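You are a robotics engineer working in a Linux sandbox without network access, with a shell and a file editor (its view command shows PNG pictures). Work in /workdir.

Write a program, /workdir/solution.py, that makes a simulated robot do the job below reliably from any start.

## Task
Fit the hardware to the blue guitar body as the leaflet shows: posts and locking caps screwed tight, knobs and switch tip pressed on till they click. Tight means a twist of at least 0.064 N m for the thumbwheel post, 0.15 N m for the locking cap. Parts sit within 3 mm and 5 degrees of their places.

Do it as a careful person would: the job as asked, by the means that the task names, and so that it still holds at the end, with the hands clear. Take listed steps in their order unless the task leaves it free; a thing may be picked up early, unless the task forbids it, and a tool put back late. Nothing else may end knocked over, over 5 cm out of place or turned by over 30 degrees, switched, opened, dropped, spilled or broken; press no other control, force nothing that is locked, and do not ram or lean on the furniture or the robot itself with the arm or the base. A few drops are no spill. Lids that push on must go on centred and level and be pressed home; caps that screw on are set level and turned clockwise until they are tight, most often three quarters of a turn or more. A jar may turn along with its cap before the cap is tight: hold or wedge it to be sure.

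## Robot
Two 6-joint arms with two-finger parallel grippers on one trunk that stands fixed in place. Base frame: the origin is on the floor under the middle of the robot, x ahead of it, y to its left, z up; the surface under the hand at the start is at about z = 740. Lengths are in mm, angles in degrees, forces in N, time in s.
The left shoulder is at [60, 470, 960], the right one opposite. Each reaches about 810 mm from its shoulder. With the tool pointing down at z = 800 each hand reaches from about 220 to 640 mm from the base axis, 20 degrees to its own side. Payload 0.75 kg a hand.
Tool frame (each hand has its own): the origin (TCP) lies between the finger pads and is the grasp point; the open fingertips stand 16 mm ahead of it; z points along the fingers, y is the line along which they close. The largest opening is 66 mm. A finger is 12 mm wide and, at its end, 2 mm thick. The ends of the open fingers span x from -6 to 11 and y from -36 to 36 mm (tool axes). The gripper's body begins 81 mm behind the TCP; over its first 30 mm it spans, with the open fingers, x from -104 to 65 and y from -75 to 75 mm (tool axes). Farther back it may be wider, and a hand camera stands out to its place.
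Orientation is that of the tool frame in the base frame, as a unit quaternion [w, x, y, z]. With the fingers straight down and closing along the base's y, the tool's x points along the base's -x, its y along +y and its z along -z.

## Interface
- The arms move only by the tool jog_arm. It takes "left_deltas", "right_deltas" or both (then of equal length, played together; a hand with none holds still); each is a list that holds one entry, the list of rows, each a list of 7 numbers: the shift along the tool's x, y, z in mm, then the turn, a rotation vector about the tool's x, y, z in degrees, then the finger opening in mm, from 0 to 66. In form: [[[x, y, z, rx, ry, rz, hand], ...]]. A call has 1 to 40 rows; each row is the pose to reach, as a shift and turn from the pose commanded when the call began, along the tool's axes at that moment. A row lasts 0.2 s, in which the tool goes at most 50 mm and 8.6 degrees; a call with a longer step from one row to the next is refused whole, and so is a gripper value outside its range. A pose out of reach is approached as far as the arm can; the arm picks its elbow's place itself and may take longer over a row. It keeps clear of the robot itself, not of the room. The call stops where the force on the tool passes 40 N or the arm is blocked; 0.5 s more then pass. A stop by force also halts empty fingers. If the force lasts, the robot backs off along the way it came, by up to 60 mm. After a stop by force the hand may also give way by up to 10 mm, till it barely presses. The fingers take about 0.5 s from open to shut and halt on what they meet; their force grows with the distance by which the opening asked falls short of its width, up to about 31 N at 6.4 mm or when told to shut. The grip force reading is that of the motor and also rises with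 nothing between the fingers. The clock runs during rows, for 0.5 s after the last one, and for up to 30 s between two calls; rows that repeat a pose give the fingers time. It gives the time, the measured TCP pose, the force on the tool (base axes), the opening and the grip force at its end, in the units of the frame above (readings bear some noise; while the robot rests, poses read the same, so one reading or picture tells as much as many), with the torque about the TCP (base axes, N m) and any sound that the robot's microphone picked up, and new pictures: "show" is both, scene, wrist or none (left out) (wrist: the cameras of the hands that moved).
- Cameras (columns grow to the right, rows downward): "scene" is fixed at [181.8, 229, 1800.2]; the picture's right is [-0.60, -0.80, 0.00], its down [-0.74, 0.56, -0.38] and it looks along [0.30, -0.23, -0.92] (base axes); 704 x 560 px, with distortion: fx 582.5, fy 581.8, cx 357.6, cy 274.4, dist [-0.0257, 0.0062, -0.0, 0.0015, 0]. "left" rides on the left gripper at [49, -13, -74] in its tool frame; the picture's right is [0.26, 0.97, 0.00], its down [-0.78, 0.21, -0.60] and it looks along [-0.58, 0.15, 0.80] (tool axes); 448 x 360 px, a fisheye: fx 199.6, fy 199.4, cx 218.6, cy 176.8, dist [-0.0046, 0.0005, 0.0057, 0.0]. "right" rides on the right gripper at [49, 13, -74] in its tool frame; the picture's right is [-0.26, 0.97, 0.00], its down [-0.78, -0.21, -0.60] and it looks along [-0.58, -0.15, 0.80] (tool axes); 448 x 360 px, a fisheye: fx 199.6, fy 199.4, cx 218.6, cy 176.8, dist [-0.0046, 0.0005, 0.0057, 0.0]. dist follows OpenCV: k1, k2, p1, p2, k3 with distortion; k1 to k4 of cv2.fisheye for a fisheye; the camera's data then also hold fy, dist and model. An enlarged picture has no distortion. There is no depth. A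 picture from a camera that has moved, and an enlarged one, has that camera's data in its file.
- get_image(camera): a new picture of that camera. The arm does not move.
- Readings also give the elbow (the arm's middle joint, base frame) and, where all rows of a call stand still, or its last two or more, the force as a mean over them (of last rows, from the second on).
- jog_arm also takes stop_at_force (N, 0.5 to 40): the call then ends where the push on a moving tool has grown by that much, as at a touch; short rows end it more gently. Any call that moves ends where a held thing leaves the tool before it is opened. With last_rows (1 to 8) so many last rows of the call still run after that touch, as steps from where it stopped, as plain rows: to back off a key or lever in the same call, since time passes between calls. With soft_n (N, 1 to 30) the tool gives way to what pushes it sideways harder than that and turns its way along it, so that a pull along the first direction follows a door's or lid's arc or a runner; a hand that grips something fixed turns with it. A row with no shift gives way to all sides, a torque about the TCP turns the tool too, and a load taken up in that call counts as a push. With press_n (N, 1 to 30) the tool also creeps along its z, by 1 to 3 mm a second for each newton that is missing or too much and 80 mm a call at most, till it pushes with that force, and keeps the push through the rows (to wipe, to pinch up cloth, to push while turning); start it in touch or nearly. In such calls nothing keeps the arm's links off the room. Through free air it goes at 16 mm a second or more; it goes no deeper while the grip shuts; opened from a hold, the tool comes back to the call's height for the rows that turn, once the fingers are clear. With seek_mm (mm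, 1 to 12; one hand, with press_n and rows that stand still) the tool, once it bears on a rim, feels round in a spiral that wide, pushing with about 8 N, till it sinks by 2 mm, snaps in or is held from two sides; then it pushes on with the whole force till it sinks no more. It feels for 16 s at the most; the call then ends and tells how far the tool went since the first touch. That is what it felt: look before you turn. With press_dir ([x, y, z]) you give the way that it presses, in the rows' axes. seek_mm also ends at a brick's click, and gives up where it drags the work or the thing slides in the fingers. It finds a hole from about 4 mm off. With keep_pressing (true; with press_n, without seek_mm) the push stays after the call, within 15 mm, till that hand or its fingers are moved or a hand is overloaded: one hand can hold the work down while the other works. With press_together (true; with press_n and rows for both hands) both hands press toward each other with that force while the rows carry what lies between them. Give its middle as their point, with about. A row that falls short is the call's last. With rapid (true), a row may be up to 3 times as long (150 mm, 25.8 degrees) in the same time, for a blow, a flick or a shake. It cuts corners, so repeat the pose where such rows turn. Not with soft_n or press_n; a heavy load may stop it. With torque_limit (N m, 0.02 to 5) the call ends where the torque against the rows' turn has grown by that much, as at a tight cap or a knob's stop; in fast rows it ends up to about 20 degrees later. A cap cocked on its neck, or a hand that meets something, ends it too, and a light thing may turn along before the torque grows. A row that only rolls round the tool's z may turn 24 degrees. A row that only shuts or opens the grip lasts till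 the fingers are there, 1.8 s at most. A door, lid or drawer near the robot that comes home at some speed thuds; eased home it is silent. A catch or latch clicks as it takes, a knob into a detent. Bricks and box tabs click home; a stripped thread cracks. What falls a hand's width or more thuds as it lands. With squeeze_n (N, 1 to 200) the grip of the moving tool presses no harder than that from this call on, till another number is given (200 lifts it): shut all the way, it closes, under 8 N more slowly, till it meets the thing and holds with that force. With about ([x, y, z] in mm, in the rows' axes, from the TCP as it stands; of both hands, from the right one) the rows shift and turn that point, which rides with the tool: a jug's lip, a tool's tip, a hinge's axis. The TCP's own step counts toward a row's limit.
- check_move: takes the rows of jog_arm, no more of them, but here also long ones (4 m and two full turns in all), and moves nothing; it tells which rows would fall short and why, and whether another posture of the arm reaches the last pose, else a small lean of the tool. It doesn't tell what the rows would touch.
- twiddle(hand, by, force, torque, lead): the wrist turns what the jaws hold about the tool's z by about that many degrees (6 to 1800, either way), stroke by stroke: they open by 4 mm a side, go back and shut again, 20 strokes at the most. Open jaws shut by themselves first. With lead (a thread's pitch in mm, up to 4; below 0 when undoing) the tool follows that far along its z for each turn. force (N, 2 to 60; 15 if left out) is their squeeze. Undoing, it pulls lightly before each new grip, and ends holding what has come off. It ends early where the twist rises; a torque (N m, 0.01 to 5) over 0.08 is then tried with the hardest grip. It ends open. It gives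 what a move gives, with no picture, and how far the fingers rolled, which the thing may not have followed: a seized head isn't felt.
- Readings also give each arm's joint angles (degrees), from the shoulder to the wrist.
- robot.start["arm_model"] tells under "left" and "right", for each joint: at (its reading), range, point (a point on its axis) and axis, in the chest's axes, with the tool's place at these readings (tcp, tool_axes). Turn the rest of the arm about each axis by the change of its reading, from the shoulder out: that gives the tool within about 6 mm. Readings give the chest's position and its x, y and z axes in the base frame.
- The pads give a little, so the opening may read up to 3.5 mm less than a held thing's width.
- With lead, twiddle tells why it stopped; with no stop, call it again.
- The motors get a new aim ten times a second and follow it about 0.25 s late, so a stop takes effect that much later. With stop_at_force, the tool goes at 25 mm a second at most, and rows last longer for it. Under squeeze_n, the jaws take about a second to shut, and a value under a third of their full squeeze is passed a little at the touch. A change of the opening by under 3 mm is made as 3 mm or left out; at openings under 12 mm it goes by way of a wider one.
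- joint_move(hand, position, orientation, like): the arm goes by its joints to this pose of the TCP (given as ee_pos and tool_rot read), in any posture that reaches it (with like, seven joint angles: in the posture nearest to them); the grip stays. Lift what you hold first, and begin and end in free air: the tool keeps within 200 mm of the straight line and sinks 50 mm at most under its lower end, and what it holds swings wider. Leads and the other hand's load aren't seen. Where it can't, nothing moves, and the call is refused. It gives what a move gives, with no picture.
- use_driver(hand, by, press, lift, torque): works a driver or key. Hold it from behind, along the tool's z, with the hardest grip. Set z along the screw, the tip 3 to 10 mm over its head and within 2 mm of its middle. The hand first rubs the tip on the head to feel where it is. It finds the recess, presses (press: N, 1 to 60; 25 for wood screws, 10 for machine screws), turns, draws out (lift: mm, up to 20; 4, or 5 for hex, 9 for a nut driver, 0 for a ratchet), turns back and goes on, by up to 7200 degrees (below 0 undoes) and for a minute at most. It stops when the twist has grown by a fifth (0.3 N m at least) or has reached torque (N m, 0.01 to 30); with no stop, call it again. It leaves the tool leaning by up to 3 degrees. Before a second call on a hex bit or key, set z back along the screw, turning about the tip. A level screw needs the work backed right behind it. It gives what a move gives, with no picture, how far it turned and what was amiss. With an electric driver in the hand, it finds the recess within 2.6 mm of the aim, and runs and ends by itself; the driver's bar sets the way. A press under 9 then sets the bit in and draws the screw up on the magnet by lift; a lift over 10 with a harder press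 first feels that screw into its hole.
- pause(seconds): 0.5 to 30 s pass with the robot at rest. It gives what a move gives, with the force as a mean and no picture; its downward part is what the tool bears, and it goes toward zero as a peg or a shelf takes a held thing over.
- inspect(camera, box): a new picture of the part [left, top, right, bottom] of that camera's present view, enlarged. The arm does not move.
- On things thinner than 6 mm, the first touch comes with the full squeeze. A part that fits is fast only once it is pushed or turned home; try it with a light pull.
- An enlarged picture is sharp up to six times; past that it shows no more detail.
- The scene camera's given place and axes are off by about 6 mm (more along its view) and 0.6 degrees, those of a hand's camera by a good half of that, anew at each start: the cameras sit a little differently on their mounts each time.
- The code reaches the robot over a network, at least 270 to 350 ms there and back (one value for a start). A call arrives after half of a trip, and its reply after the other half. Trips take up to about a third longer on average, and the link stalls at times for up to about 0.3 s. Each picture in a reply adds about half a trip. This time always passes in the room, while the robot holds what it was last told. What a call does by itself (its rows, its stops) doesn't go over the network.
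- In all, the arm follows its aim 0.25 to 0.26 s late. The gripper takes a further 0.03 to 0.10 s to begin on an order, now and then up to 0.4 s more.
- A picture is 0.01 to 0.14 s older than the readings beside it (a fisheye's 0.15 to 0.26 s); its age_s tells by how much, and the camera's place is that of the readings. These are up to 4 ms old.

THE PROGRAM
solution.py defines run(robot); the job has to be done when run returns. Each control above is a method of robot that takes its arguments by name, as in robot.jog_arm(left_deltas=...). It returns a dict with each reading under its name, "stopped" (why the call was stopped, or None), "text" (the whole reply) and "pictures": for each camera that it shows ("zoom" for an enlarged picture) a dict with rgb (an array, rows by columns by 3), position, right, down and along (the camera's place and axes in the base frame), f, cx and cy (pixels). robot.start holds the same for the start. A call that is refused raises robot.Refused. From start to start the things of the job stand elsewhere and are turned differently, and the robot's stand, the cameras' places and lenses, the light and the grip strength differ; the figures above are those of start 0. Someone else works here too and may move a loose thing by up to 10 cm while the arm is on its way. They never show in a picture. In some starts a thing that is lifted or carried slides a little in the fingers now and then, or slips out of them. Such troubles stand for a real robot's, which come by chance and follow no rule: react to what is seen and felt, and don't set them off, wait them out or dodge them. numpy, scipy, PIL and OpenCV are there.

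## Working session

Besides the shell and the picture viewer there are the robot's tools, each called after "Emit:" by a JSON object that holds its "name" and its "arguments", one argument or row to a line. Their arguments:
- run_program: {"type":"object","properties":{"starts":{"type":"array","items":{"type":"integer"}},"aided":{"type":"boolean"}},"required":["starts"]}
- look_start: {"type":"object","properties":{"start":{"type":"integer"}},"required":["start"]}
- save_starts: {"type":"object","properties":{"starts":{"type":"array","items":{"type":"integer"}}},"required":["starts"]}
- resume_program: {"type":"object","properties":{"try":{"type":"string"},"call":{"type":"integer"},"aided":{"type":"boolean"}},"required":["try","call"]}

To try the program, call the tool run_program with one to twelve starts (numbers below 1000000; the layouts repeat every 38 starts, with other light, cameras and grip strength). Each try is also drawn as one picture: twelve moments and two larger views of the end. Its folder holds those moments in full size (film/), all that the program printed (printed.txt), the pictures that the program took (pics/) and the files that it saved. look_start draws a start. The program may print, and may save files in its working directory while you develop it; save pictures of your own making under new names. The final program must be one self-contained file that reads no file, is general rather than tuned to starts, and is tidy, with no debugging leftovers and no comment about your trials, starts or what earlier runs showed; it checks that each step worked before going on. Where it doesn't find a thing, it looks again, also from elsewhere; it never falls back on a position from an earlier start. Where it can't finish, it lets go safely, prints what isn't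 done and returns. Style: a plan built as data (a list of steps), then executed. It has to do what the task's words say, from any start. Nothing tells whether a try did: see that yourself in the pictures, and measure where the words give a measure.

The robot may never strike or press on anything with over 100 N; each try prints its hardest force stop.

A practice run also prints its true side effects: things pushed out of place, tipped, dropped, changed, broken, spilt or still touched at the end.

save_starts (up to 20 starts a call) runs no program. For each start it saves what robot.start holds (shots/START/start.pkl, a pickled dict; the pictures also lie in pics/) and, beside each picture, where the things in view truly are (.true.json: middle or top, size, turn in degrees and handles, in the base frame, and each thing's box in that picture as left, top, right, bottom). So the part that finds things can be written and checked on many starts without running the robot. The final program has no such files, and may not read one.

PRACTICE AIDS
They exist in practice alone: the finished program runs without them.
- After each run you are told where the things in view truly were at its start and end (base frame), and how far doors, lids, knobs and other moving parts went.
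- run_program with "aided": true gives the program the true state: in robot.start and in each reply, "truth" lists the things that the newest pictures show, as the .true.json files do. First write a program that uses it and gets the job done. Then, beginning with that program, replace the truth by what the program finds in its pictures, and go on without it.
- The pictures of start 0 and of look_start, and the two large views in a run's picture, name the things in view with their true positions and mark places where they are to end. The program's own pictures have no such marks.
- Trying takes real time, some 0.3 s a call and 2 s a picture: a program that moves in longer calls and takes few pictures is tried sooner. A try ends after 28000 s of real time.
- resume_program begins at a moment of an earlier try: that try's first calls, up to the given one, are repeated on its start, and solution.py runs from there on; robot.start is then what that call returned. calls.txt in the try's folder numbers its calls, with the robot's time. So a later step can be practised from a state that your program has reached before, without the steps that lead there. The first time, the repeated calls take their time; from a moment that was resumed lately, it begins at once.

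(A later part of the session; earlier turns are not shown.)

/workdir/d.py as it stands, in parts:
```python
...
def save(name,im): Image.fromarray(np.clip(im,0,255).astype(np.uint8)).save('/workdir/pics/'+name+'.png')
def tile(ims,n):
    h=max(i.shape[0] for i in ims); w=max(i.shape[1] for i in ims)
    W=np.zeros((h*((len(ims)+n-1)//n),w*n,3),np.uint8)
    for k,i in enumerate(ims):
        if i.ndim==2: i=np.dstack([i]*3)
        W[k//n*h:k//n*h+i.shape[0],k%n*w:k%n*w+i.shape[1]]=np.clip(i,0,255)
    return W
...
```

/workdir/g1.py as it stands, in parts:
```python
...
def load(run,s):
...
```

```bash
cd /workdir; cat s/h_bench.py s/i_plan.py s/j_look.py
```

```text
class Bench:
    """What is known of the things on the bench."""

    def __init__(self):
        self.loose, self.fitted = [], []
        self.leaflet, self.leaflet_width = pose((190, 0, 0)), 1.8
        self.platform = -240

    @property
    def screens(self):
        return [(LEAFLET_SHAPE, self.leaflet, 8)]

    def solids(self, without=()):
        return FITTINGS + [apply(part.pose, piece) for part in self.loose + self.fitted
                           if not any(part is other for other in without) for piece in part.kind.pieces]

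    def obstacles(self, without=()):
        relief = Relief(GROUND.heights)
        for solid in self.solids(without):
            relief.add(solid)
        for back in range(-4, 145, 4):
            half = 212 * self.leaflet_width + 6
            relief.add(apply(self.leaflet, oblong(90, half, TABLE + 1.8 * (back + 8), (back + 90, 0))))
        relief.add(oblong(200, 700, 45, (self.platform - 200, 0)))
        return Obstacles(relief)


class Obstacles:
    """Tells how much room a gripper has."""

    def __init__(self, relief):
        self.relief, self.near, self.wary, self.wide = relief, *(relief.widened(margin) for margin in (1, 3, 9))

    def clearance(self, relief, tools, points):
        points = np.swapaxes(tools[..., :3, :3].astype(np.float32) @ points.T.astype(np.float32)
                             + tools[..., :3, 3:].astype(np.float32), -1, -2)
        return (points[..., 2] - relief.at(points)).min(axis=-1)

    def tightness(self, tools, opening):
        """How tight it is around the gripper at each pose; infinite if it touches something."""
        fingers = finger_points(opening)
        least = np.minimum(self.clearance(self.near, tools, fingers), self.clearance(self.wide, tools, HOUSING) - 3)
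        return np.where(least > 0.4, 0.6 * ramp(least, 2, 0.4) + (self.clearance(self.wary, tools, fingers) < 0), np.inf)

    def passable(self, tools, opening, load=np.zeros((0, 3))):
        return self.clearance(self.wide, tools, np.vstack([finger_points(opening)[::2], HOUSING, load])) > 12

    def in_sight(self, eyes, point):
        """Whether nothing rises into the lines from a point to the eyes."""
        lines = point + unit(eyes - point)[..., None, :] * np.geomspace(22, 250, 24)[:, None]
        return (lines[..., 2] > self.wary.at(lines)).all(axis=-1)


# ------------------------------------------------------------------ planning

Grasps = namedtuple('Grasps', 'tools widths costs')          # tool poses in the part's frame
Transfer = namedtuple('Transfer', 'hand grasp width source target final cost')
GAP = 3.5            # between a part and each open finger


@functools.cache
def grasps_of(kind):
    """Every way to pinch a part, with a cost that grows as the pads cover less of it."""
    tools, widths, covers = [], [], []
    for axis, width, half, low, high in kind.grips:
        along = np.cross(axis, Z)
        face = np.array([a * along + z * Z for a in np.arange(-half, half + 0.1) if abs(a) < 12
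                         for z in np.arange(low + 0.25, high, 0.5)])
        first = len(covers)
        for lean, side in itertools.product(np.arange(0, 360, 7.5), (1, -1)):
            ahead = turn(axis * lean) @ -Z
            rotation = np.c_[np.cross(side * axis, ahead), side * axis, ahead]
            for depth, shift in itertools.product((-3, -1.5, 0, 1.5, 3, 5), (-2, 0, 2)):
                tips = Z * (low + high) / 2 + depth * ahead + shift * rotation[:, 0]
                across, _, behind = abs((tips - face) @ rotation[:, 0]), 0, (tips - face) @ ahead
                cover = (ramp(behind, 0.3, 2.5) * ramp(behind, 14, 6) * ramp(across, 6.5, 3)).sum()
                tools.append(pose(tips - rotation @ PINCH, rotation))
                widths.append(width)
                covers.append(cover * (1 - 0.03 * abs(shift)))
        covers[first:] = np.array(covers[first:]) / max(covers[first:])
    good = np.array(covers) > 0.3
    return Grasps(np.array(tools)[good], np.array(widths)[good], 2 * (1 - np.array(covers)[good]))


def alike(kind, place):
    """The poses in which a part lies just as it does in this one."""
    if not kind.round:
        return [place, place @ pose(rotation=turn(Z * 180))]
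    if abs(place[2, 2]) > np.cos(np.radians(10)):
        return [place @ pose(rotation=turn(Z * angle)) for angle in range(0, 360, 10)]
    side = unit(np.cross(Z, place[:3, 2]))
    place = pose(place[:3, 3], np.c_[np.cross(side, place[:3, 2]), side, place[:3, 2]])
    return [place, place @ pose(rotation=turn(Z * 180))]


def nearest_alike(kind, place, other):
    """Of the poses in which a part looks the same, the one nearest to another."""
    relative = place[:3, :3].T @ other[:3, :3]
    angle = np.degrees(np.arctan2(relative[1, 0] - relative[0, 1], relative[0, 0] + relative[1, 1]))
    return place @ pose(rotation=turn(Z * (angle if kind.round else 180 * round(angle / 180))))


class Station:
    """A place where a part lies or could be put, and what each hand's grasps cost there."""

    def __init__(self, kind, places, hands, toll=0.0, extra=None):
        grasps = grasps_of(kind)
        self.places, self.hands, self.grasps, self.checked = places, hands, grasps, False
        self.costs = np.full((len(hands), len(places), len(grasps.costs)), np.inf, np.float32)
        for index, place in enumerate(places):
            lean = np.degrees(np.arccos(np.clip(-grasps.tools[:, :3, 2] @ place[2, :3], -1, 1)))
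            usable = (lean < 60) & (abs(grasps.tools[:, :3, 1] @ place[2, :3]) < 0.65)
            tools = place @ grasps.tools[usable]
            for number, hand in enumerate(hands):
                joints, strain = hand.model.strain(tools)
                self.costs[number, index, usable] = (
                    strain + toll + (lean[usable] / 45) ** 2 * 0.5 + np.nan_to_num(abs(joints[:, 5]) + abs(joints[:, 3])) / 500
                    + (extra(hand, tools, place) if extra else 0))

    def check(self, obstacles):
        """Add what the surroundings cost. This is slow, so it is done only for promising stations."""
        self.checked = True
        cheap = self.costs <= self.costs.min(axis=1, keepdims=True) + (0.0 if len(self.places) <= 2 else 0.5) + 9 * (len(self.places) <= 2)
        places, grasps = np.nonzero((cheap & np.isfinite(self.costs)).any(axis=0))
        added = np.full(self.costs.shape[1:], np.inf)
        for width in set(self.grasps.widths):
            chosen = np.flatnonzero(self.grasps.widths[grasps] == width)
            for batch in np.array_split(chosen, len(chosen) // 1000 + 1):
                tools = np.array(self.places)[places[batch]] @ self.grasps.tools[grasps[batch]]
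                added[places[batch], grasps[batch]] = obstacles.tightness(tools, width + 2 * GAP)
        self.costs += added


def free_spots(kind, obstacles, hands):
    """Roomy spots on the mat or the body: the handiest for each hand, and some that both can reach."""
    def room(level):
        flat = (abs(obstacles.relief.heights - level) < 0.01).astype(np.uint8)
        return cv2.distanceTransform(flat, cv2.DIST_L2, 3)[::8, ::8]
    points = (np.mgrid[:Relief.SIZE[0]:8, :Relief.SIZE[1]:8].transpose(1, 2, 0) + Relief.CORNER).reshape(-1, 2)
    spots = []
    for level, toll in ((MAT, 0), (0, 1.5)):
        spare = room(level).ravel() - kind.radius
        ranges = [norm(points - hand.model.shoulder[:2, 3], axis=1) for hand in hands]
        for reach in [abs(distance - 420) for distance in ranges] * (level == MAT) + [np.maximum(*ranges)]:
            cost = np.where(spare > 8, reach / 60 + 4 * ramp(spare, 45, 8), np.inf)
            for _ in range(2):
                best = cost.argmin()
                if np.isfinite(cost[best]):
                    spots.append((points[best], level, toll + 2 * ramp(spare[best], 30, 8)))
                    cost[norm(points - points[best], axis=1) < 70] = np.inf
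    return spots


def plan(part, goal, hands, obstacles, at_goal=None):
    """The first of the cheapest run of transfers that takes a part to its goal, by way of set-downs if need be."""
    kind, grasps = part.kind, grasps_of(part.kind)
    source = Station(kind, alike(kind, part.pose), hands)
    target = Station(kind, alike(kind, goal), hands, extra=at_goal)
    stations = [source, target]
    source.check(obstacles)
    target.check(obstacles)
    direct = (source.costs.min(axis=1) + target.costs.min(axis=1) + grasps.costs).min() if part.level else np.inf
    if direct > SET_DOWN_COST:
        for at, level, toll in free_spots(kind, obstacles, hands):
            for rest in kind.rests[:1] + [rest for rest in kind.rests[1:] if kind.round]:
                if kind is not TIP or rest is kind.rests[0]:
                    stations += [Station(kind, alike(kind, kind.resting(rest, heading, at, level)), hands, toll / 2)
                                 for heading in kind.headings(rest, 45)]
    while True:
        costs = np.array([station.costs.min(axis=1) + grasps.costs / 2 for station in stations]).reshape(len(stations), -1)
        remaining, following = np.r_[np.inf, 0, [np.inf] * (len(stations) - 2)], np.ones(len(stations), int)
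        for _ in range(4):
            onward = costs + remaining[:, None] + SET_DOWN_COST
            totals = costs[2:] + onward.min(axis=0)
            remaining[2:], following[2:] = totals.min(axis=1, initial=np.inf), onward.argmin(axis=0)[totals.argmin(axis=1)]
        onward = costs + remaining[:, None]
        onward[2:] += SET_DOWN_COST
        onward[1] += 0 if part.level else np.inf
        choice = (costs[0] + onward.min(axis=0)).argmin()
        total, route = (costs[0] + onward.min(axis=0))[choice], [onward[:, choice].argmin()]
        if not np.isfinite(total):
            return None
        while route[-1] != 1:
            route.append(following[route[-1]])
        unchecked = [stations[index] for index in route if not stations[index].checked]
        if not unchecked:
            break
        for station in unchecked:
            station.check(obstacles)
    number, grasp = divmod(choice, len(grasps.costs))
    places = [station.places[station.costs[number, :, grasp].argmin()] for station in (source, stations[route[0]])]
    return Transfer(hands[number], grasps.tools[grasp], grasps.widths[grasp], *places, route[0] == 1, (total, len(route)))


SET_DOWN_COST = 4.0


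# ------------------------------------------------------------------- looking

class Trouble(Exception):
    """A step did not work out."""


SIGHT = unit((-0.15, 0, 1))        # a line of sight that passes the fingers, in the tool's frame
STANCES = np.array([pointing(heading, lean) for heading in range(0, 360, 15) for lean in range(-42, 60, 10)])
CALIBRATION_POSES = [(60, 150, 0, 0), (70, 95, 80, 10), (20, 110, 150, -25), (90, 135, -75, 15), (30, 95, -140, -30),
                     (150, 110, 0, 35), (120, 185, 0, -20), (10, 85, 20, 40)]     # back, up, heading, lean
SURVEY_POINTS = [(x, y, MAT) for y in (335, -345) for x in (-115, 25, 165)]
LANDMARKS = Shape([], [np.c_[OUTLINE, np.zeros(len(OUTLINE))]] + [oblong(35.5, 19.5, 0, at) for at in CAVITIES], 4)


def ball(point, radius):
    return point + radius * np.vstack([np.eye(3), -np.eye(3)])


class Lookout:
    """Moves the hands about the bench and looks at it."""

    def __init__(self, robot):
        self.robot, self.bench = robot, Bench()
        self.hands = [Hand(robot, side) for side in SIDES]
        self.out = list(self.hands)

    def park(self, hand):
        self.travel(hand, hand.model.shoulder @ Hand.HOME, opening=None if hand.opening else 40, alone=False)
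        self.out.remove(hand)

    def travel(self, hand, tool, load=np.zeros((0, 3)), alone=True, **options):
        """Take a hand to a pose, over whatever is in the way. The other hand withdraws first."""
        if alone:
            for other in [other for other in self.out if other is not hand]:
                self.park(other)
            self.out = [hand]
        obstacles, start, goal = self.bench.obstacles(), hand.tool, hand.within_reach(tool)
        opening = max(hand.width, options.get('opening') or 0)
        for level in np.r_[-100, np.arange(-20, 260, 20)]:
            ends = [hand.within_reach(raised(end, max(level - end[2, 3], 0))) for end in (start, tool)]
            between = np.linspace(*ends, int(abs(ends[1] - ends[0]).max() / 1.5) + 2)
            tools = np.array([hand.model.shoulder @ forward(joints + bend) for bend in [hand.model.bend(goal)] for joints in between])
            away = np.minimum(*[norm(tools[:, :2, 3] - end[:2, 3], axis=1) + norm(tools[:, :3, :2] - end[:3, :2], axis=(1, 2)) * 60
                                for end in (start, tool)]) > 6
            if obstacles.passable(tools[away], opening, load).all():
                break
        waypoints = [joints for joints, end in zip(ends, (start, tool)) if level > end[2, 3]]
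        return hand.move(*waypoints, goal, **options)

    def calibrate(self, hand):
        """Learn where the hand truly is from pictures of the body and of its own fingers."""
        model, views = hand.model, []
        for number, (back, height, heading, lean) in enumerate(CALIBRATION_POSES):
            outward = unit(-model.shoulder[:3, 3] * [1, 1, 0])
            rotation = pointing(bearing(outward) - heading * SIDES[hand.side], lean)
            tool = pose(Z * height - outward * back, rotation)
            joints = hand.within_reach(tool)
            if (joints < JOINT_RANGE[0]).any() or (joints > JOINT_RANGE[1]).any():
                continue
            self.travel(hand, tool, show='wrist', opening=66)
            view, place = hand.view_of(hand.reply['pictures'][hand.side], []), np.eye(4)
            if len(views) < 3:
                view.use(blueness(view.rgb) * 100)
                place = fit([view], LANDMARKS, find_body(view)[0], [30, 30, 10, 5, 5, 5], 30).pose
                view.use(view.rgb)
            found = fit([view], LANDMARKS, place, [30, 30, 10, 5, 5, 5], 8)
            if found.score > 0.45 and found.seen > 25:
                model.note(view.joints, inverse(view.camera) @ found.pose, model.weigh(found, view.eye, model.PLAY))
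                model.solve()
                views.append(view)
        if len(views) < 5:
            raise Trouble(f'the {hand.side} camera does not find the guitar body')
        self.find_fingers(hand)
        for view in views:
            view.camera, view.screens = model.camera(view.joints), [(gripper_shape(66), model.tool(view.joints), 3)]
        hand.tint = tint_of(views)
        for view in views:
            view.tint = hand.tint
        return views

    def find_fingers(self, hand):
        hand.grip(24)
        view = hand.zoom(apply(hand.tool, ball(PINCH - 8 * Z, 24)))
        view.camera, view.screens = hand.model.mount, []
        spread = np.diag([0.1, 0.1, 0.3, 0.15, 0.15, 0.4]) ** 2
        spread[:3, :3] += hand.model.covariance[hand.model.MOUNT, hand.model.MOUNT][:3, :3]
        found = fit([view], fingertips(hand.width), np.eye(4), 4 * spread, 20)
        if found.score > 0.4:
            play = np.r_[0.1, 0.1, 0.3, 0.3, 0.3, 0.5]
            hand.model.note(None, inverse(view.camera) @ found.pose, hand.model.weigh(found, view.eye, play))
            hand.model.solve()

    def viewpoint(self, point, distance, slant=25, unlike=(), hands=None):
        """A hand, and a pose from which it sees a point from a direction unlike the given ones."""
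        obstacles, choices = self.bench.obstacles(), []
        for hand, further in itertools.product(hands or self.hands, (1, 1.3, 1.7)):
            sights = STANCES @ SIGHT
            tools = np.tile(np.eye(4), (len(STANCES), 1, 1))
            tools[:, :3, :3], eyes = STANCES, point - distance * further * sights
            tools[:, :3, 3] = eyes - STANCES @ hand.model.mount[:3, 3]
            joints, costs = hand.model.strain(tools)
            costs += (abs(np.degrees(np.arccos(-sights[:, 2])) - slant) / 20 + 4 * (further - 1) + 2 * (hand not in self.out)
                      + np.nan_to_num(abs(joints - hand.joints)).max(axis=1) / 60 + 5 * ~obstacles.in_sight(eyes, point)
                      + sum(6 * ramp(norm(sights - other, axis=1), 0.7, 0.2) for other in unlike))
            costs[~obstacles.passable(tools, 66)] = np.inf
            choices.append((costs.min(), len(choices), hand, tools[costs.argmin()]))
        cost, _, hand, tool = min(choices)
        if not np.isfinite(cost):
            raise Trouble('no camera can get near')
        return hand, tool

    def picture(self, hand, point, radius, without=()):
        """A classified view of a point's surroundings from where the hand is."""
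        view = hand.zoom(ball(point, radius), self.bench.screens)
        classify(view, self.bench.solids(without))
        return view

    def survey(self, points, unlike=()):
        """Look over the surroundings of the points, and take note of the parts that were not known."""
        wide = []
        for point in np.array(points, float):
            hand, tool = self.viewpoint(point, 250, 22, unlike)
            self.travel(hand, tool, opening=66)
            view = self.picture(hand, point, 135)
            wide = [view] + wide[:2]
            self.note_parts(wide, True)
            tried = []
            while spots := [spot for pixel, size, _, whole in patches(view) for spot in [view.on_level(pixel, MAT + 5)]
                            if whole and size < 60 and all(norm(spot - other) > 15 for other in tried)
                            and angle_between(view.eye - spot, Z) < 50]:
                tried.append(spots[0])
                self.note_parts([self.picture(hand, spots[0], 40)] + wide, False)

    def note_parts(self, views, large):
        self.bench.loose += find_parts(views, large)
```

```bash
cd /workdir; cat d.py g1.py g14.py; cat exp/e5.py | head -80
```

```text
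import sys,pickle,json,os,glob,time
from PIL import Image
for _f in sorted(glob.glob('/workdir/s/*.py')): exec(compile(open(_f).read(),_f,'exec'))
np.set_printoptions(precision=2,suppress=True,linewidth=200)
def save(name,im): Image.fromarray(np.clip(im,0,255).astype(np.uint8)).save('/workdir/pics/'+name+'.png')
def tile(ims,n):
    h=max(i.shape[0] for i in ims); w=max(i.shape[1] for i in ims)
    W=np.zeros((h*((len(ims)+n-1)//n),w*n,3),np.uint8)
    for k,i in enumerate(ims):
        if i.ndim==2: i=np.dstack([i]*3)
        W[k//n*h:k//n*h+i.shape[0],k%n*w:k%n*w+i.shape[1]]=np.clip(i,0,255)
    return W
def draw(v,items,text='',k=1,crop=None):
    im=cv2.resize(v.rgb,None,fx=k,fy=k,interpolation=cv2.INTER_CUBIC).copy()
    for i,(sh,T) in enumerate(items):
        e=v.edges_of(sh,T)
        for u in e.pixels: 
            a=np.round((u+.5)*k-.5).astype(int); im[a[1],a[0]]=[(0,255,0),(255,0,255),(0,255,255),(255,255,0)][i%4]
    if crop is not None:
        c,r=crop; c=np.clip((np.array(c)*k).astype(int),r,np.array(im.shape[1::-1])-r); im=im[c[1]-r:c[1]+r,c[0]-r:c[0]+r].copy()
    cv2.putText(im,text,(3,14),0,.45,(0,0,0),3); cv2.putText(im,text,(3,14),0,.45,(255,255,255),1); return im
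def ortho(v,z,x0,x1,y0,y1,s):
    A,B=np.meshgrid(np.arange(x1,x0,-s),np.arange(y1,y0,-s),indexing='ij')
    return cv2.remap(v.rgb,v.project(np.stack([A,B,np.full_like(A,z,float)],-1)).astype(np.float32),None,cv2.INTER_LINEAR)
OFF={0:(0,0),1:(50,0),2:(50,-100),3:(50,-100),4:(100,0),5:(50,0),6:(100,-150),7:(50,0),8:(0,-100),9:(50,-100),10:(50,-50),11:(50,0),12:(100,0),13:(0,-100),14:(0,0),15:(0,-50),16:(0,0),17:(50,-50),18:(0,0),19:(100,-50)}
from scipy.spatial import cKDTree
def tune(build,p0,sd,groups,reaches=(8,6,4,3,3,3),quiet=False):
    """groups: list of dict(views=[(view,key)], pose, cov, exp); build(p,key)->Shape"""
    p=np.array(p0,float); n=len(p); sd=np.broadcast_to(sd,n)
    for reach in reaches:
        keys={k for g in groups for v,k in g['views']}
        S={k:build(p,k) for k in keys}; SP={k:[build(p+.02*np.eye(n)[j],k) for j in range(n)] for k in keys}
        H=np.diag(1/sd**2); b=(p0-p)/sd**2; subs=[]; sc=[]
        for g in groups:
            T=g['pose']; Js=[];ws=[];rs=[]
            for v,k in g['views']:
                e=v.edges_of(S[k],T)
                if not len(e.points): continue
                off,st=v.edges_near(e,reach); sg=reach/3.2; m=st*np.exp(-.5*(off/sg)**2); w=m.sum(1)/(m.sum(1)+.15)*e.weights/sg**2; r=(m*off).sum(1)/(m.sum(1)+1e-9)
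                sc.append(np.average(m.max(1),weights=e.weights))
                J=np.zeros((len(r),n))
                for j in range(n):
                    e2=v.edges_of(SP[k][j],T); dd,i=cKDTree(np.c_[e2.points,abs(e2.normals)*3]).query(np.c_[e.points,abs(e.normals)*3])
                    J[:,j]=np.clip(((e2.pixels[i]-e.pixels)*e.normals).sum(1)/.02,-60,60)*(dd<3)*(abs((e2.normals[i]*e.normals).sum(1))>.98)
                    J[abs(J[:,j])>4*norm(e.slopes,axis=1),j]=0
                Js.append(np.c_[J,e.slopes,np.radians(np.cross(e.points-T[:3,3],e.slopes)),e.outward]); ws.append(w); rs.append(r)
            J=np.vstack(Js); w=np.concatenate(ws)/4; r=np.concatenate(rs)
            A=J.T@(J*w[:,None]); c=J.T@(w*r); P=np.eye(7)/.25**2; cov=np.array(g['cov'],float); P[:6,:6]=np.linalg.inv(np.diag(cov**2) if cov.ndim==1 else cov)
            A[n:,n:]+=P; c[n:]+=P@np.r_[change_to(g['exp'],T),0]
            H+=A[:n,:n]-A[:n,n:]@np.linalg.solve(A[n:,n:],A[n:,:n]); b+=c[:n]-A[:n,n:]@np.linalg.solve(A[n:,n:],c[n:]); subs.append((A,c))
        x=np.linalg.solve(H,b); p+=x
        for g,(A,c) in zip(groups,subs):
            y=np.linalg.solve(A[n:,n:],c[n:]-A[n:,:n]@x); g['pose']=moved(g['pose'],y[:6]); g['bloom']=y[6]
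    if not quiet: print('p',p,'\n  sd',np.sqrt(np.diag(np.linalg.inv(H))),'score',np.mean(sc).round(2))
    return p
from d import *
OUT=np.load('outline1.npy').astype(float)
def body(OUT,cav=(35.5,19.5),c2=(0,-87.8)):
    return Shape([],[np.c_[OUT,np.zeros(len(OUT))],oblong(*cav,0),oblong(*cav,0,c2)],4)
Shape.radius=0
def finger(w,s):
    P=np.array([(x,s*(w/2+y),z) for z,xs,ys in ((16,(-2.5,8),(0,2)),(-34,(-19,24.5),(3,22)),(-75,(-30,30),(3,45))) for x in xs for y in ys]); return P
def fingers(w): return Shape([finger(w,1),finger(w,-1),block(45,90,-110,-75,(-10,0))],spacing=3)
F66=fingers(66)
def blue(rgb):
    c=rgb.astype(np.float32); return np.clip((c[...,2]-c[...,0]-8)/(c[...,2]+20)*5,0,1)
def locate(v,C):
    s=4; im=ortho(v,0,-400,400,-500,500,s).astype(np.float32)
    A,B=np.meshgrid(np.arange(400,-400,-s),np.arange(500,-500,-s),indexing='ij')
    ok=v.shows(np.c_[A.ravel(),B.ravel(),np.zeros(A.size)]).reshape(A.shape)
    sc=((2*blue(im)-1)*(im.max(2)>70)*ok).astype(np.float32); best=(-1e9,)
    for yaw in range(-12,13,4):
        t=np.zeros((120,120),np.float32); cv2.fillPoly(t,[np.round(60-(OUT@turn(Z*yaw)[:2,:2].T)[:,::-1]/s).astype(np.int32)],1)
        r=cv2.matchTemplate(sc,t,cv2.TM_CCORR); i,j=np.unravel_index(r.argmax(),r.shape)
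        best=max(best,(r.max(),yaw,400-s*(i+60),500-s*(j+60)))
    return pose((best[2],best[3],0),turn(Z*best[1]))
def sgn(h): s=SIDES[h]; return np.array([s,1,1,s,1,s])
def readpose(r,h):
    w,x,y,z=r[h+'_tool_rot']; return pose(np.array(r[h+'_ee_pos'])-[60,-470*SIDES[h],960],Rotation.from_quat([x,y,z,w]).as_matrix())
def readq(r,h):
    q=np.array(r[h+'_joint angles'])[[0,1,3,4,5,6]]*sgn(h); J=jacobian(q); w=np.r_[[1/.05]*3,[1/.05]*3]
    return q+np.linalg.lstsq(np.vstack([J*w[:,None],np.eye(6)/.035]),np.r_[change_to(readpose(r,h),forward(q))*w,np.zeros(6)],rcond=None)[0]
def campose(p,h):
    u,_,vt=np.linalg.svd(np.array([p['right'],p['down'],p['along']]).T); return pose(np.array(p['position'])-[60,-470*SIDES[h],960],u@vt)
def load(run,s):
    log=pickle.load(open(f'runs/{run}_start{s}/log.pkl','rb')); D={h:[] for h in SIDES}; E={h:[] for h in SIDES}
    for n,k,r,t,cmd,tag in log:
        for h in SIDES:
            if h in r.get('pictures',{}): E[h].append((campose(r['pictures'][h],h)@inverse(MOUNTS[h]))[:3,3]-readpose(r,h)[:3,3])
    for n,k,r,t,cmd,tag in log:
        if 'left_grip_width' in r: w={h:r[h+'_grip_width'] for h in SIDES}
        for c,p in r.get('pictures',{}).items():
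            h=k['camera'] if c=='zoom' else c
            if h=='scene' or not E[h]: continue
            D[h].append(dict(tag=tag,zoom=c=='zoom',p=p,w=w[h],q=backward(pose(-np.mean(E[h],0))@campose(p,h)@inverse(MOUNTS[h]))))
    return D
def calibrate(D,h,s,B,verbose=False):
    c=Calibration(h,pose(np.array([60,-470*SIDES[h],960])-[445+OFF[s][0],-6+OFF[s][1],793])); used=[]
    for i,d in enumerate([d for d in D if d['tag']=='cal']+[d for d in D if d['tag']=='survey' and not d['zoom']]):
        v=View(d['p'],c.camera(d['q']),[(F66,c.tool(d['q']),2)]); T=np.eye(4)
        if i<4:
            T=locate(v,c); v.use(blue(v.rgb)*100); T=fit([v],B,T,[30,30,10,5,5,5],30).pose; v.use(v.rgb)
        f=fit([v],B,T,[30,30,10,5,5,5],8)
        if verbose: print(i,change_to(f.pose,np.eye(4)),round(f.score,2),round(f.seen))
        if f.score>.35 and f.seen>25:
            c.note(d['q'],inverse(v.camera)@f.pose,c.weigh(f,v.eye,c.PLAY)); c.solve(); used.append((d,v,f))
    return c,used
if __name__=='__main__':
    B=body(OUT); D=load('007',19); ims=[]
    for h in SIDES:
        t=time.time(); c,used=calibrate(D[h],h,19,B,True); print(c.errors,time.time()-t); print(np.sqrt(np.diag(c.covariance)))
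        ims+=[draw(v,[(B,f.pose)]) for d,v,f in used[::2]]
    save('a',tile(ims,4))
from g1 import *
ALL=pickle.load(open('all.pkl','rb')); VS=pickle.load(open('views.pkl','rb')); ims=[]
KINDS=[BLACK_PICKUP,CREAM_PICKUP,RING,RING,POST,POST,BRIDGE]+[SADDLE]*6+[TAILPIECE,CAP,CAP]+[KNOB]*3+[TIP]
NAME={'black pickup':'black humbucker pickup','cream pickup':'cream humbucker pickup','bridge':'guitar bridge','saddle':'brass saddle'}
for s in map(int,sys.argv[1:]):
    V=[];tint={}
    for run,s2,h,c,used,fing in ALL:
        if s2!=s: continue
        W=[View(d['p'],c.camera(d['q']),[(F66,c.tool(d['q']),3)]) for d,f in used]; tint[h]=tint_of(W)
        for w in W: w.tint=tint[h]
        V+=W
    T,sc=find_leaflet(V); LS=Shape([LEAFLET],spacing=50)
    V=[View(d['p'],d['camera'],[(fingers(d['w']),d['tool'],3),(LS,T,6)],tint[d['h']]) for d in VS[s] if d['zoom']]
    t=time.time()
    for v in V: classify(v,FITTINGS)
    t1=time.time(); P=find_parts(V,KINDS); print('start',s,len(P),'time %.1f %.1f'%(t1-t,time.time()-t1))
    tr=json.load(open(f'shots/{s}/pics/000_scene.true.json'))['things']; O=np.array([445+OFF[s][0],-6+OFF[s][1],793])
    for p in P:
        c=middle_of(p); m=[(norm(x['centre']-O-c),x) for x in tr if x['name']==NAME.get(p.kind.name,p.kind.name)]; tilt=angle_between(p.pose[:3,2],Z); txt=''
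        if m:
            d,x=min(m,key=lambda a:a[0]); tr.remove(x) if d<15 else 0; dy=(bearing(p.pose[:3,0])-x['yaw'])%180-90; txt='d %s tilt %d yaw %.0f'%(np.round(c+O-x['centre']),x['tilt'],0 if p.kind.round else dy)
            if d<3 and abs(tilt-x['tilt'])<5 and (p.kind.round or abs(dy)<8) and p.score>.55: continue
        print('   %-16s'%p.kind.name,np.round(c),'tilt %3.0f'%tilt,'sc %.2f'%p.score,p.level,txt)
    for x in tr: print('   MISSED',x['name'],x['centre']-O,x['tilt'])
    ims+=[draw(v,[(p.kind.shape,p.pose) for p in P],str(s)) for v in V[2:4]+V[6:8]]
save('a',tile(ims[:16],4))
def which(robot):
    for s in range(20):
        st=pickle.load(open(f'/workdir/shots/{s}/start.pkl','rb'))
        if np.allclose(st['pictures']['scene']['position'],robot.start['pictures']['scene']['position'],atol=.5): return s
OFF={0:(0,0),1:(50,0),2:(50,-100),3:(50,-100),4:(100,0),5:(50,0),6:(100,-100),7:(50,0),8:(0,-100),9:(50,-100),10:(50,-50),11:(50,0),12:(100,0),13:(0,-100),14:(0,0),15:(0,-50),16:(0,0),17:(50,-50),18:(0,0),19:(100,-50)}
def run(robot):
    g=Rig(robot); s=which(robot); print('start',s)
    try: {0:noise,1:hyst}.get(s,survey)(g,s)
    finally: g.dump()
L,R='left','right'
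def noise(g,s):
    T={L:tool([470,120,870],0,15),R:tool([500,-470,860],0,0)}
    g.go(**T)
    def at(d,n=1,**k): return g.rows({h:[pose(p=d)@T[h]]*n for h in T},**k)
    at([0,0,1.5])
    g.tag='zero1'
    for i in range(14): at([0,0,1.5])
    g.tag='zero8'
    for i in range(8): at([0,0,1.5],8)
    for tag,k in (('tiny',{}),('tinystop',dict(stop_at_force=30))):
        g.tag=tag
        for a in list(range(1,13))+list(range(11,-1,-1)): at([0,a*.2,1.5],**k)
    g.tag='grip'
    for i in range(6):
        g.grip={L:40+10*(i%2),R:40+10*(i%2)}; at([0,0,1.5],2)
    g.tag='other'
    for i in range(6): g.rows({L:[pose(p=[0,0,1.5+i])@T[L]]})
    g.tag='back'
    for n in (1,6):
        g.tag='back%d'%n
        for i in range(10): g.rows({h:[pose(p=[0,4,1.5])@T[h]]*2+[pose(p=[0,0,1.5])@T[h]]*n for h in T})
    g.tag='joint'
    for i in range(8):
        for d in (6,0):
            U=pose(p=[0,d,1.5])@T[R]; x,y,z,w=Rot.from_matrix(U[:3,:3]).as_quat(); g.cmd[R]=U
            g.call('joint_move',hand=R,position=U[:3,3].tolist(),orientation=[w,x,y,z])
    g.tag='soft'
    for a in list(range(1,8))+list(range(6,-1,-1)): g.rows({R:[pose(p=[0,a*.2,1.5])@T[R]]},soft_n=30)
def hyst(g,s):
    g.go(right=tool([330,-450,1000],0))
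    dq=np.array([0.16,1.01,-0.38,-1.7,1.64,2.64]); P=np.array([452.,38,793]); a=az(L,P)
    T=fk(L,ik(L,tool(P+[0,0,45],a,0))-dq); g.go(left=pose(p=[0,0,40])@T); g.go(left=T)
    M=read_pose(g.r,L); Pr=(M@inv(fk(L,ik(L,M)+dq))@np.r_[P,1])[:3]
    for tag,ax,st,n in (('tan',rz(a)[:,1],.6,7),('rad',rz(a)[:,0],1.2,6),('z',np.array([0,0,1.]),1.5,6)):
        g.tag=tag
        for i in list(range(1,n+1))+list(range(n-1,-n//2-1,-1)):
            g.rows({L:[pose(p=ax*st*i)@T]}); g.zoom(L,Pr,3)
def survey(g,s):
    ox,oy=OFF[s]
    def view(h,x,y,z=1000):
        for lean in range(-10,50,5):
            a=az(h,[x,y,0])*.5
            T=tool([0,0,0],a,lean); d=T[:3,:3]@unit([-.42,0,.9]); c=np.array([x,y,749.])-d*(z-749)
            T[:3,3]=c-T[:3,:3]@[49,0,-74]
            w=T[:3,3]-199.74*T[:3,2]-shoulder(h)
            if np.linalg.norm(w)<580: return T
    g.tag='fing'
    for x in (300,410,520,630):
        g.tag='survey'
        g.go(left=view(L,x+ox,320+oy),right=view(R,x+ox,-330+oy),show='wrist')
        for h in SIDE: g.call('inspect',camera=h,box=[104,0,344,192])
    C=np.array([445+ox,-10+oy,793.])
    for h in SIDE:
        o=R if h==L else L
        g.tag=None; g.go(**{o:tool([330,-430*SIDE[o],1000],0),h:tool([400,-250*SIDE[h]+oy,980],0)})
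        g.tag='cal'; a=az(h,C); u=rz(a)[:,0]
        for back,z,yaw,lean in ((60,940,0,0),(70,880,80,10),(20,900,150,-25),(90,930,-75,15),(30,880,-140,-30),(150,900,0,35),(120,980,0,-20),(10,870,20,40)):
            yaw=a-yaw*SIDE[h]
            for extra in range(0,200,10):
                T=tool(np.r_[C[:2],z]-u*(back+extra),yaw,lean)
                if np.linalg.norm(T[:3,3]-199.74*T[:3,2]-shoulder(h))<585: break
            if np.abs(ik(h,T)[[3,5]]).max()>170: print('skip',yaw); continue
            g.go(**{h:T},show='wrist')
            if back==60:
                g.tag='fing'
                g.call('inspect',camera=h,box=[145,80,295,200])
                g.grip[h]=20; g.rows({h:[T]*3}); g.call('inspect',camera=h,box=[182,98,257,158]); g.grip[h]=66
                g.tag='cal'
```

View /workdir/start0/pics/000_scene.png

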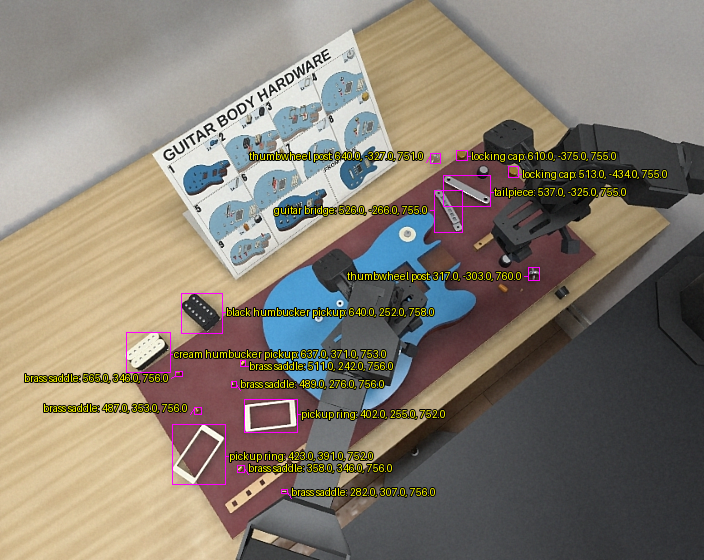

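```bash
cd /workdir; ls pics | head -50; ls runs/005_start0 runs/005_start0/pics | head -60; cat runs/005_start0/printed.txt | tail -40; cat exp/base.py; python3 -c "
import json
for t in json.load(open('shots/0/pics/000_scene.true.json'))['things']: print(t)"
```

```text
a.png
b.png
c.png
d.png
m0.png
m1.png
o.png
z0.png
z1.png
z2.png
z3.png
runs/005_start0:
calls.txt
film
film.png
log.pkl
pics
printed.txt
solution.py

runs/005_start0/pics:
000_left.json
000_left.png
000_right.json
000_right.png
000_scene.json
000_scene.png
002_left.json
002_left.png
004_zoom.json
004_zoom.png
005_zoom.json
005_zoom.png
006_left.json
006_left.png
008_zoom.json
008_zoom.png
009_left.json
009_left.png
011_zoom.json
011_zoom.png
012_left.json
012_left.png
014_zoom.json
014_zoom.png
015_left.json
015_left.png
016_zoom.json
016_zoom.png
018_zoom.json
018_zoom.png
019_left.json
019_left.png
020_zoom.json
020_zoom.png
022_left.json
022_left.png
023_zoom.json
023_zoom.png
024_left.json
024_left.png
026_zoom.json
026_zoom.png
027_left.json
027_left.png
028_zoom.json
028_zoom.png
029_left.json
029_left.png
031_zoom.json
031_zoom.png
2.54 times; it has an f, cx and cy of its own {'position': array([476.7, 260.2, 883.1]), 'right': array([0.2165, 0.9672, 0.1327]), 'down': array([ 0.9162, -0.2482,  0.3147]), 'along': array([ 0.3373,  0.0534, -0.9398]), 'f': 506.2, 'cx': 207.5, 'cy': 379.4, 'age_s': 0.219}
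no bush 0 -15
import pickle, time, os, sys
class Rig:
    def __init__(s, robot):
        s.robot=robot; s.log=[]; s.r=robot.start; s.grip={'left':66,'right':66}
        s.cmd={h:read_pose(s.r,h) for h in SIDE}
        s.log.append(('start',{},s.r,0,dict(s.cmd),None)); s.tag=None
    def call(s,name,**k):
        t=time.time()
        r=getattr(s.robot,name)(**k)
        if 'left_ee_pos' in r: s.r=r
        s.log.append((name,k,r,time.time()-t,dict(s.cmd),s.tag))
        return r
    def rows(s,paths,**k):
        n=max(len(p) for p in paths.values())
        for i0 in range(0,n,40):
            kw={}
            for h,P in paths.items():
                P=(P+[P[-1]]*(n-len(P)))[i0:i0+40]
                C=inv(s.cmd[h])
                kw[h+'_deltas']=[[[float(a) for a in [*(C@T)[:3,3],*logr((C@T)[:3,:3]),s.grip[h]]] for T in P]]
                s.cmd[h]=P[-1]
            r=s.call('jog_arm',**kw,**(k if i0+40>=n else {}))
            if r['stopped']: print('stopped',r['stopped'])
        return r
    def path(s,h,T,step=40,ang=7.5):
        q0=ik(h,s.cmd[h]); q1=ik(h,T)
        assert q1 is not None,('unreachable',h,T)
        for n in range(1,200):
            P=[fk(h,q0+(q1-q0)*i/n) for i in range(n+1)]
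            if all(np.linalg.norm(a[:3,3]-b[:3,3])<step and np.linalg.norm(logr(a[:3,:3].T@b[:3,:3]))<ang for a,b in zip(P,P[1:])): break
        return P[1:]+[P[-1]]
    def go(s,show=None,**Ts):
        return s.rows({h:s.path(h,T) for h,T in Ts.items()},**({'show':show} if show else {}))
    def zoom(s,cam,P,z):
        p=dict(s.robot.start['pictures'][cam]); v=View(p)
        if cam!='scene': v.T=read_pose(s.r,cam)@inv(read_pose(s.robot.start,cam))@v.T
        u=v.project(P); H,W=p['rgb'].shape[:2]; w,hh=W/z/2,H/z/2
        u=np.clip(u,[w,hh],[W-w,H-hh])
        return s.call('inspect',camera=cam,box=[int(round(a)) for a in [u[0]-w,u[1]-hh,u[0]+w,u[1]+hh]])
    def dump(s): pickle.dump(s.log,open('log.pkl','wb'))
{'name': 'black humbucker pickup', 'centre': [640.0, 252.0, 758.0], 'size': [38.0, 70.0, 27.0], 'yaw': -79.0, 'tilt': 8, 'foot_top_z': [740.0, 777.0], 'box': [181, 293, 222, 333]}
{'name': 'pickup ring', 'centre': [423.0, 391.0, 752.0], 'size': [47.0, 90.0, 7.0], 'yaw': 22.0, 'tilt': 0, 'foot_top_z': [749.0, 756.0], 'box': [172, 424, 225, 484]}
{'name': 'cream humbucker pickup', 'centre': [637.0, 371.0, 753.0], 'size': [38.0, 70.0, 27.0], 'yaw': 5.0, 'tilt': 0, 'foot_top_z': [740.0, 767.0], 'box': [126, 332, 170, 372]}
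{'name': 'pickup ring', 'centre': [402.0, 255.0, 752.0], 'size': [47.0, 90.0, 7.0], 'yaw': 150.0, 'tilt': 0, 'foot_top_z': [749.0, 756.0], 'box': [244, 399, 297, 432]}
{'name': 'guitar bridge', 'centre': [526.0, -266.0, 755.0], 'size': [16.0, 102.0, 12.0], 'yaw': 77.0, 'tilt': 0, 'foot_top_z': [749.0, 761.0], 'box': [434, 190, 462, 232]}
{'name': 'brass saddle', 'centre': [282.0, 307.0, 756.0], 'size': [6.0, 8.0, 14.0], 'yaw': 144.0, 'tilt': 0, 'foot_top_z': [749.0, 763.0], 'box': [281, 489, 287, 493]}
{'name': 'brass saddle', 'centre': [358.0, 346.0, 756.0], 'size': [6.0, 8.0, 14.0], 'yaw': 12.0, 'tilt': 0, 'foot_top_z': [749.0, 763.0], 'box': [237, 465, 244, 472]}
{'name': 'brass saddle', 'centre': [487.0, 353.0, 756.0], 'size': [6.0, 8.0, 14.0], 'yaw': -94.0, 'tilt': 0, 'foot_top_z': [749.0, 763.0], 'box': [194, 407, 201, 414]}
{'name': 'brass saddle', 'centre': [511.0, 242.0, 756.0], 'size': [6.0, 8.0, 14.0], 'yaw': -165.0, 'tilt': 0, 'foot_top_z': [749.0, 763.0], 'box': [240, 360, 245, 366]}
{'name': 'brass saddle', 'centre': [565.0, 346.0, 756.0], 'size': [6.0, 8.0, 14.0], 'yaw': -38.0, 'tilt': 0, 'foot_top_z': [749.0, 763.0], 'box': [175, 371, 182, 376]}
{'name': 'brass saddle', 'centre': [489.0, 276.0, 756.0], 'size': [6.0, 8.0, 14.0], 'yaw': 59.0, 'tilt': 0, 'foot_top_z': [749.0, 763.0], 'box': [231, 381, 236, 387]}
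{'name': 'tailpiece', 'centre': [537.0, -325.0, 755.0], 'size': [18.0, 106.0, 13.0], 'yaw': -70.0, 'tilt': 0, 'foot_top_z': [749.0, 762.0], 'box': [443, 175, 490, 206]}
{'name': 'thumbwheel post', 'centre': [640.0, -327.0, 751.0], 'size': [22.0, 22.0, 27.0], 'yaw': -69.0, 'tilt': 90, 'foot_top_z': [740.0, 762.0], 'box': [430, 153, 440, 163]}
{'name': 'locking cap', 'centre': [610.0, -375.0, 755.0], 'size': [20.0, 20.0, 12.0], 'yaw': 99.0, 'tilt': 0, 'foot_top_z': [749.0, 761.0], 'box': [456, 150, 467, 160]}
{'name': 'thumbwheel post', 'centre': [317.0, -303.0, 760.0], 'size': [22.0, 22.0, 27.0], 'yaw': 66.0, 'tilt': 90, 'foot_top_z': [749.0, 771.0], 'box': [528, 267, 539, 280]}
{'name': 'locking cap', 'centre': [513.0, -434.0, 755.0], 'size': [20.0, 20.0, 12.0], 'yaw': 47.0, 'tilt': 0, 'foot_top_z': [749.0, 761.0], 'box': [508, 166, 518, 177]}
```

```bash
cd /workdir; ls runs/002_start0/pics runs/003_start0/pics | head -80; cat runs/007_start0/calls.txt | head -20; cat > g15.py <<'E'
from d import *
VS=pickle.load(open('views.pkl','rb'))
ims=[]
for i in (0,1,2,3,21,22,23,24,25,26,27,28):
    d=[d for d in VS[0] if d['zoom']][i]; ims.append(cv2.resize(d['p']['rgb'],(340,340)))
save('a',tile(ims,4))
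E
python3 g15.py
```

```text
runs/002_start0/pics:
000_left.json
000_left.png
000_right.json
000_right.png
000_scene.json
000_scene.png
001_zoom.json
001_zoom.png
002_zoom.json
002_zoom.png
003_zoom.json
003_zoom.png
004_zoom.json
004_zoom.png
005_zoom.json
005_zoom.png
006_zoom.json
006_zoom.png
007_zoom.json
007_zoom.png
008_zoom.json
008_zoom.png
010_zoom.json
010_zoom.png
011_zoom.json
011_zoom.png
012_zoom.json
012_zoom.png
013_zoom.json
013_zoom.png

runs/003_start0/pics:
000_left.json
000_left.png
000_right.json
000_right.png
000_scene.json
000_scene.png
002_right.json
002_right.png
002_scene.json
002_scene.png
003_zoom.json
003_zoom.png
004_zoom.json
004_zoom.png
005_zoom.json
005_zoom.png
006_zoom.json
006_zoom.png
007_zoom.json
007_zoom.png
008_zoom.json
008_zoom.png
009_left.json
009_left.png
011_left.json
011_left.png
1 3.3 s jog_arm
2 4.4 s jog_arm
3 5.5 s jog_arm
4 6.6 s jog_arm
5 7.6 s jog_arm
6 8.7 s jog_arm
7 9.7 s jog_arm
8 10.7 s jog_arm
9 11.8 s jog_arm
10 12.8 s jog_arm
11 13.9 s jog_arm
12 14.9 s jog_arm
13 15.9 s jog_arm
14 16.9 s jog_arm
15 17.9 s jog_arm
16 19.0 s jog_arm
17 21.4 s jog_arm
18 23.8 s jog_arm
19 26.2 s jog_arm
20 28.7 s jog_arm
```

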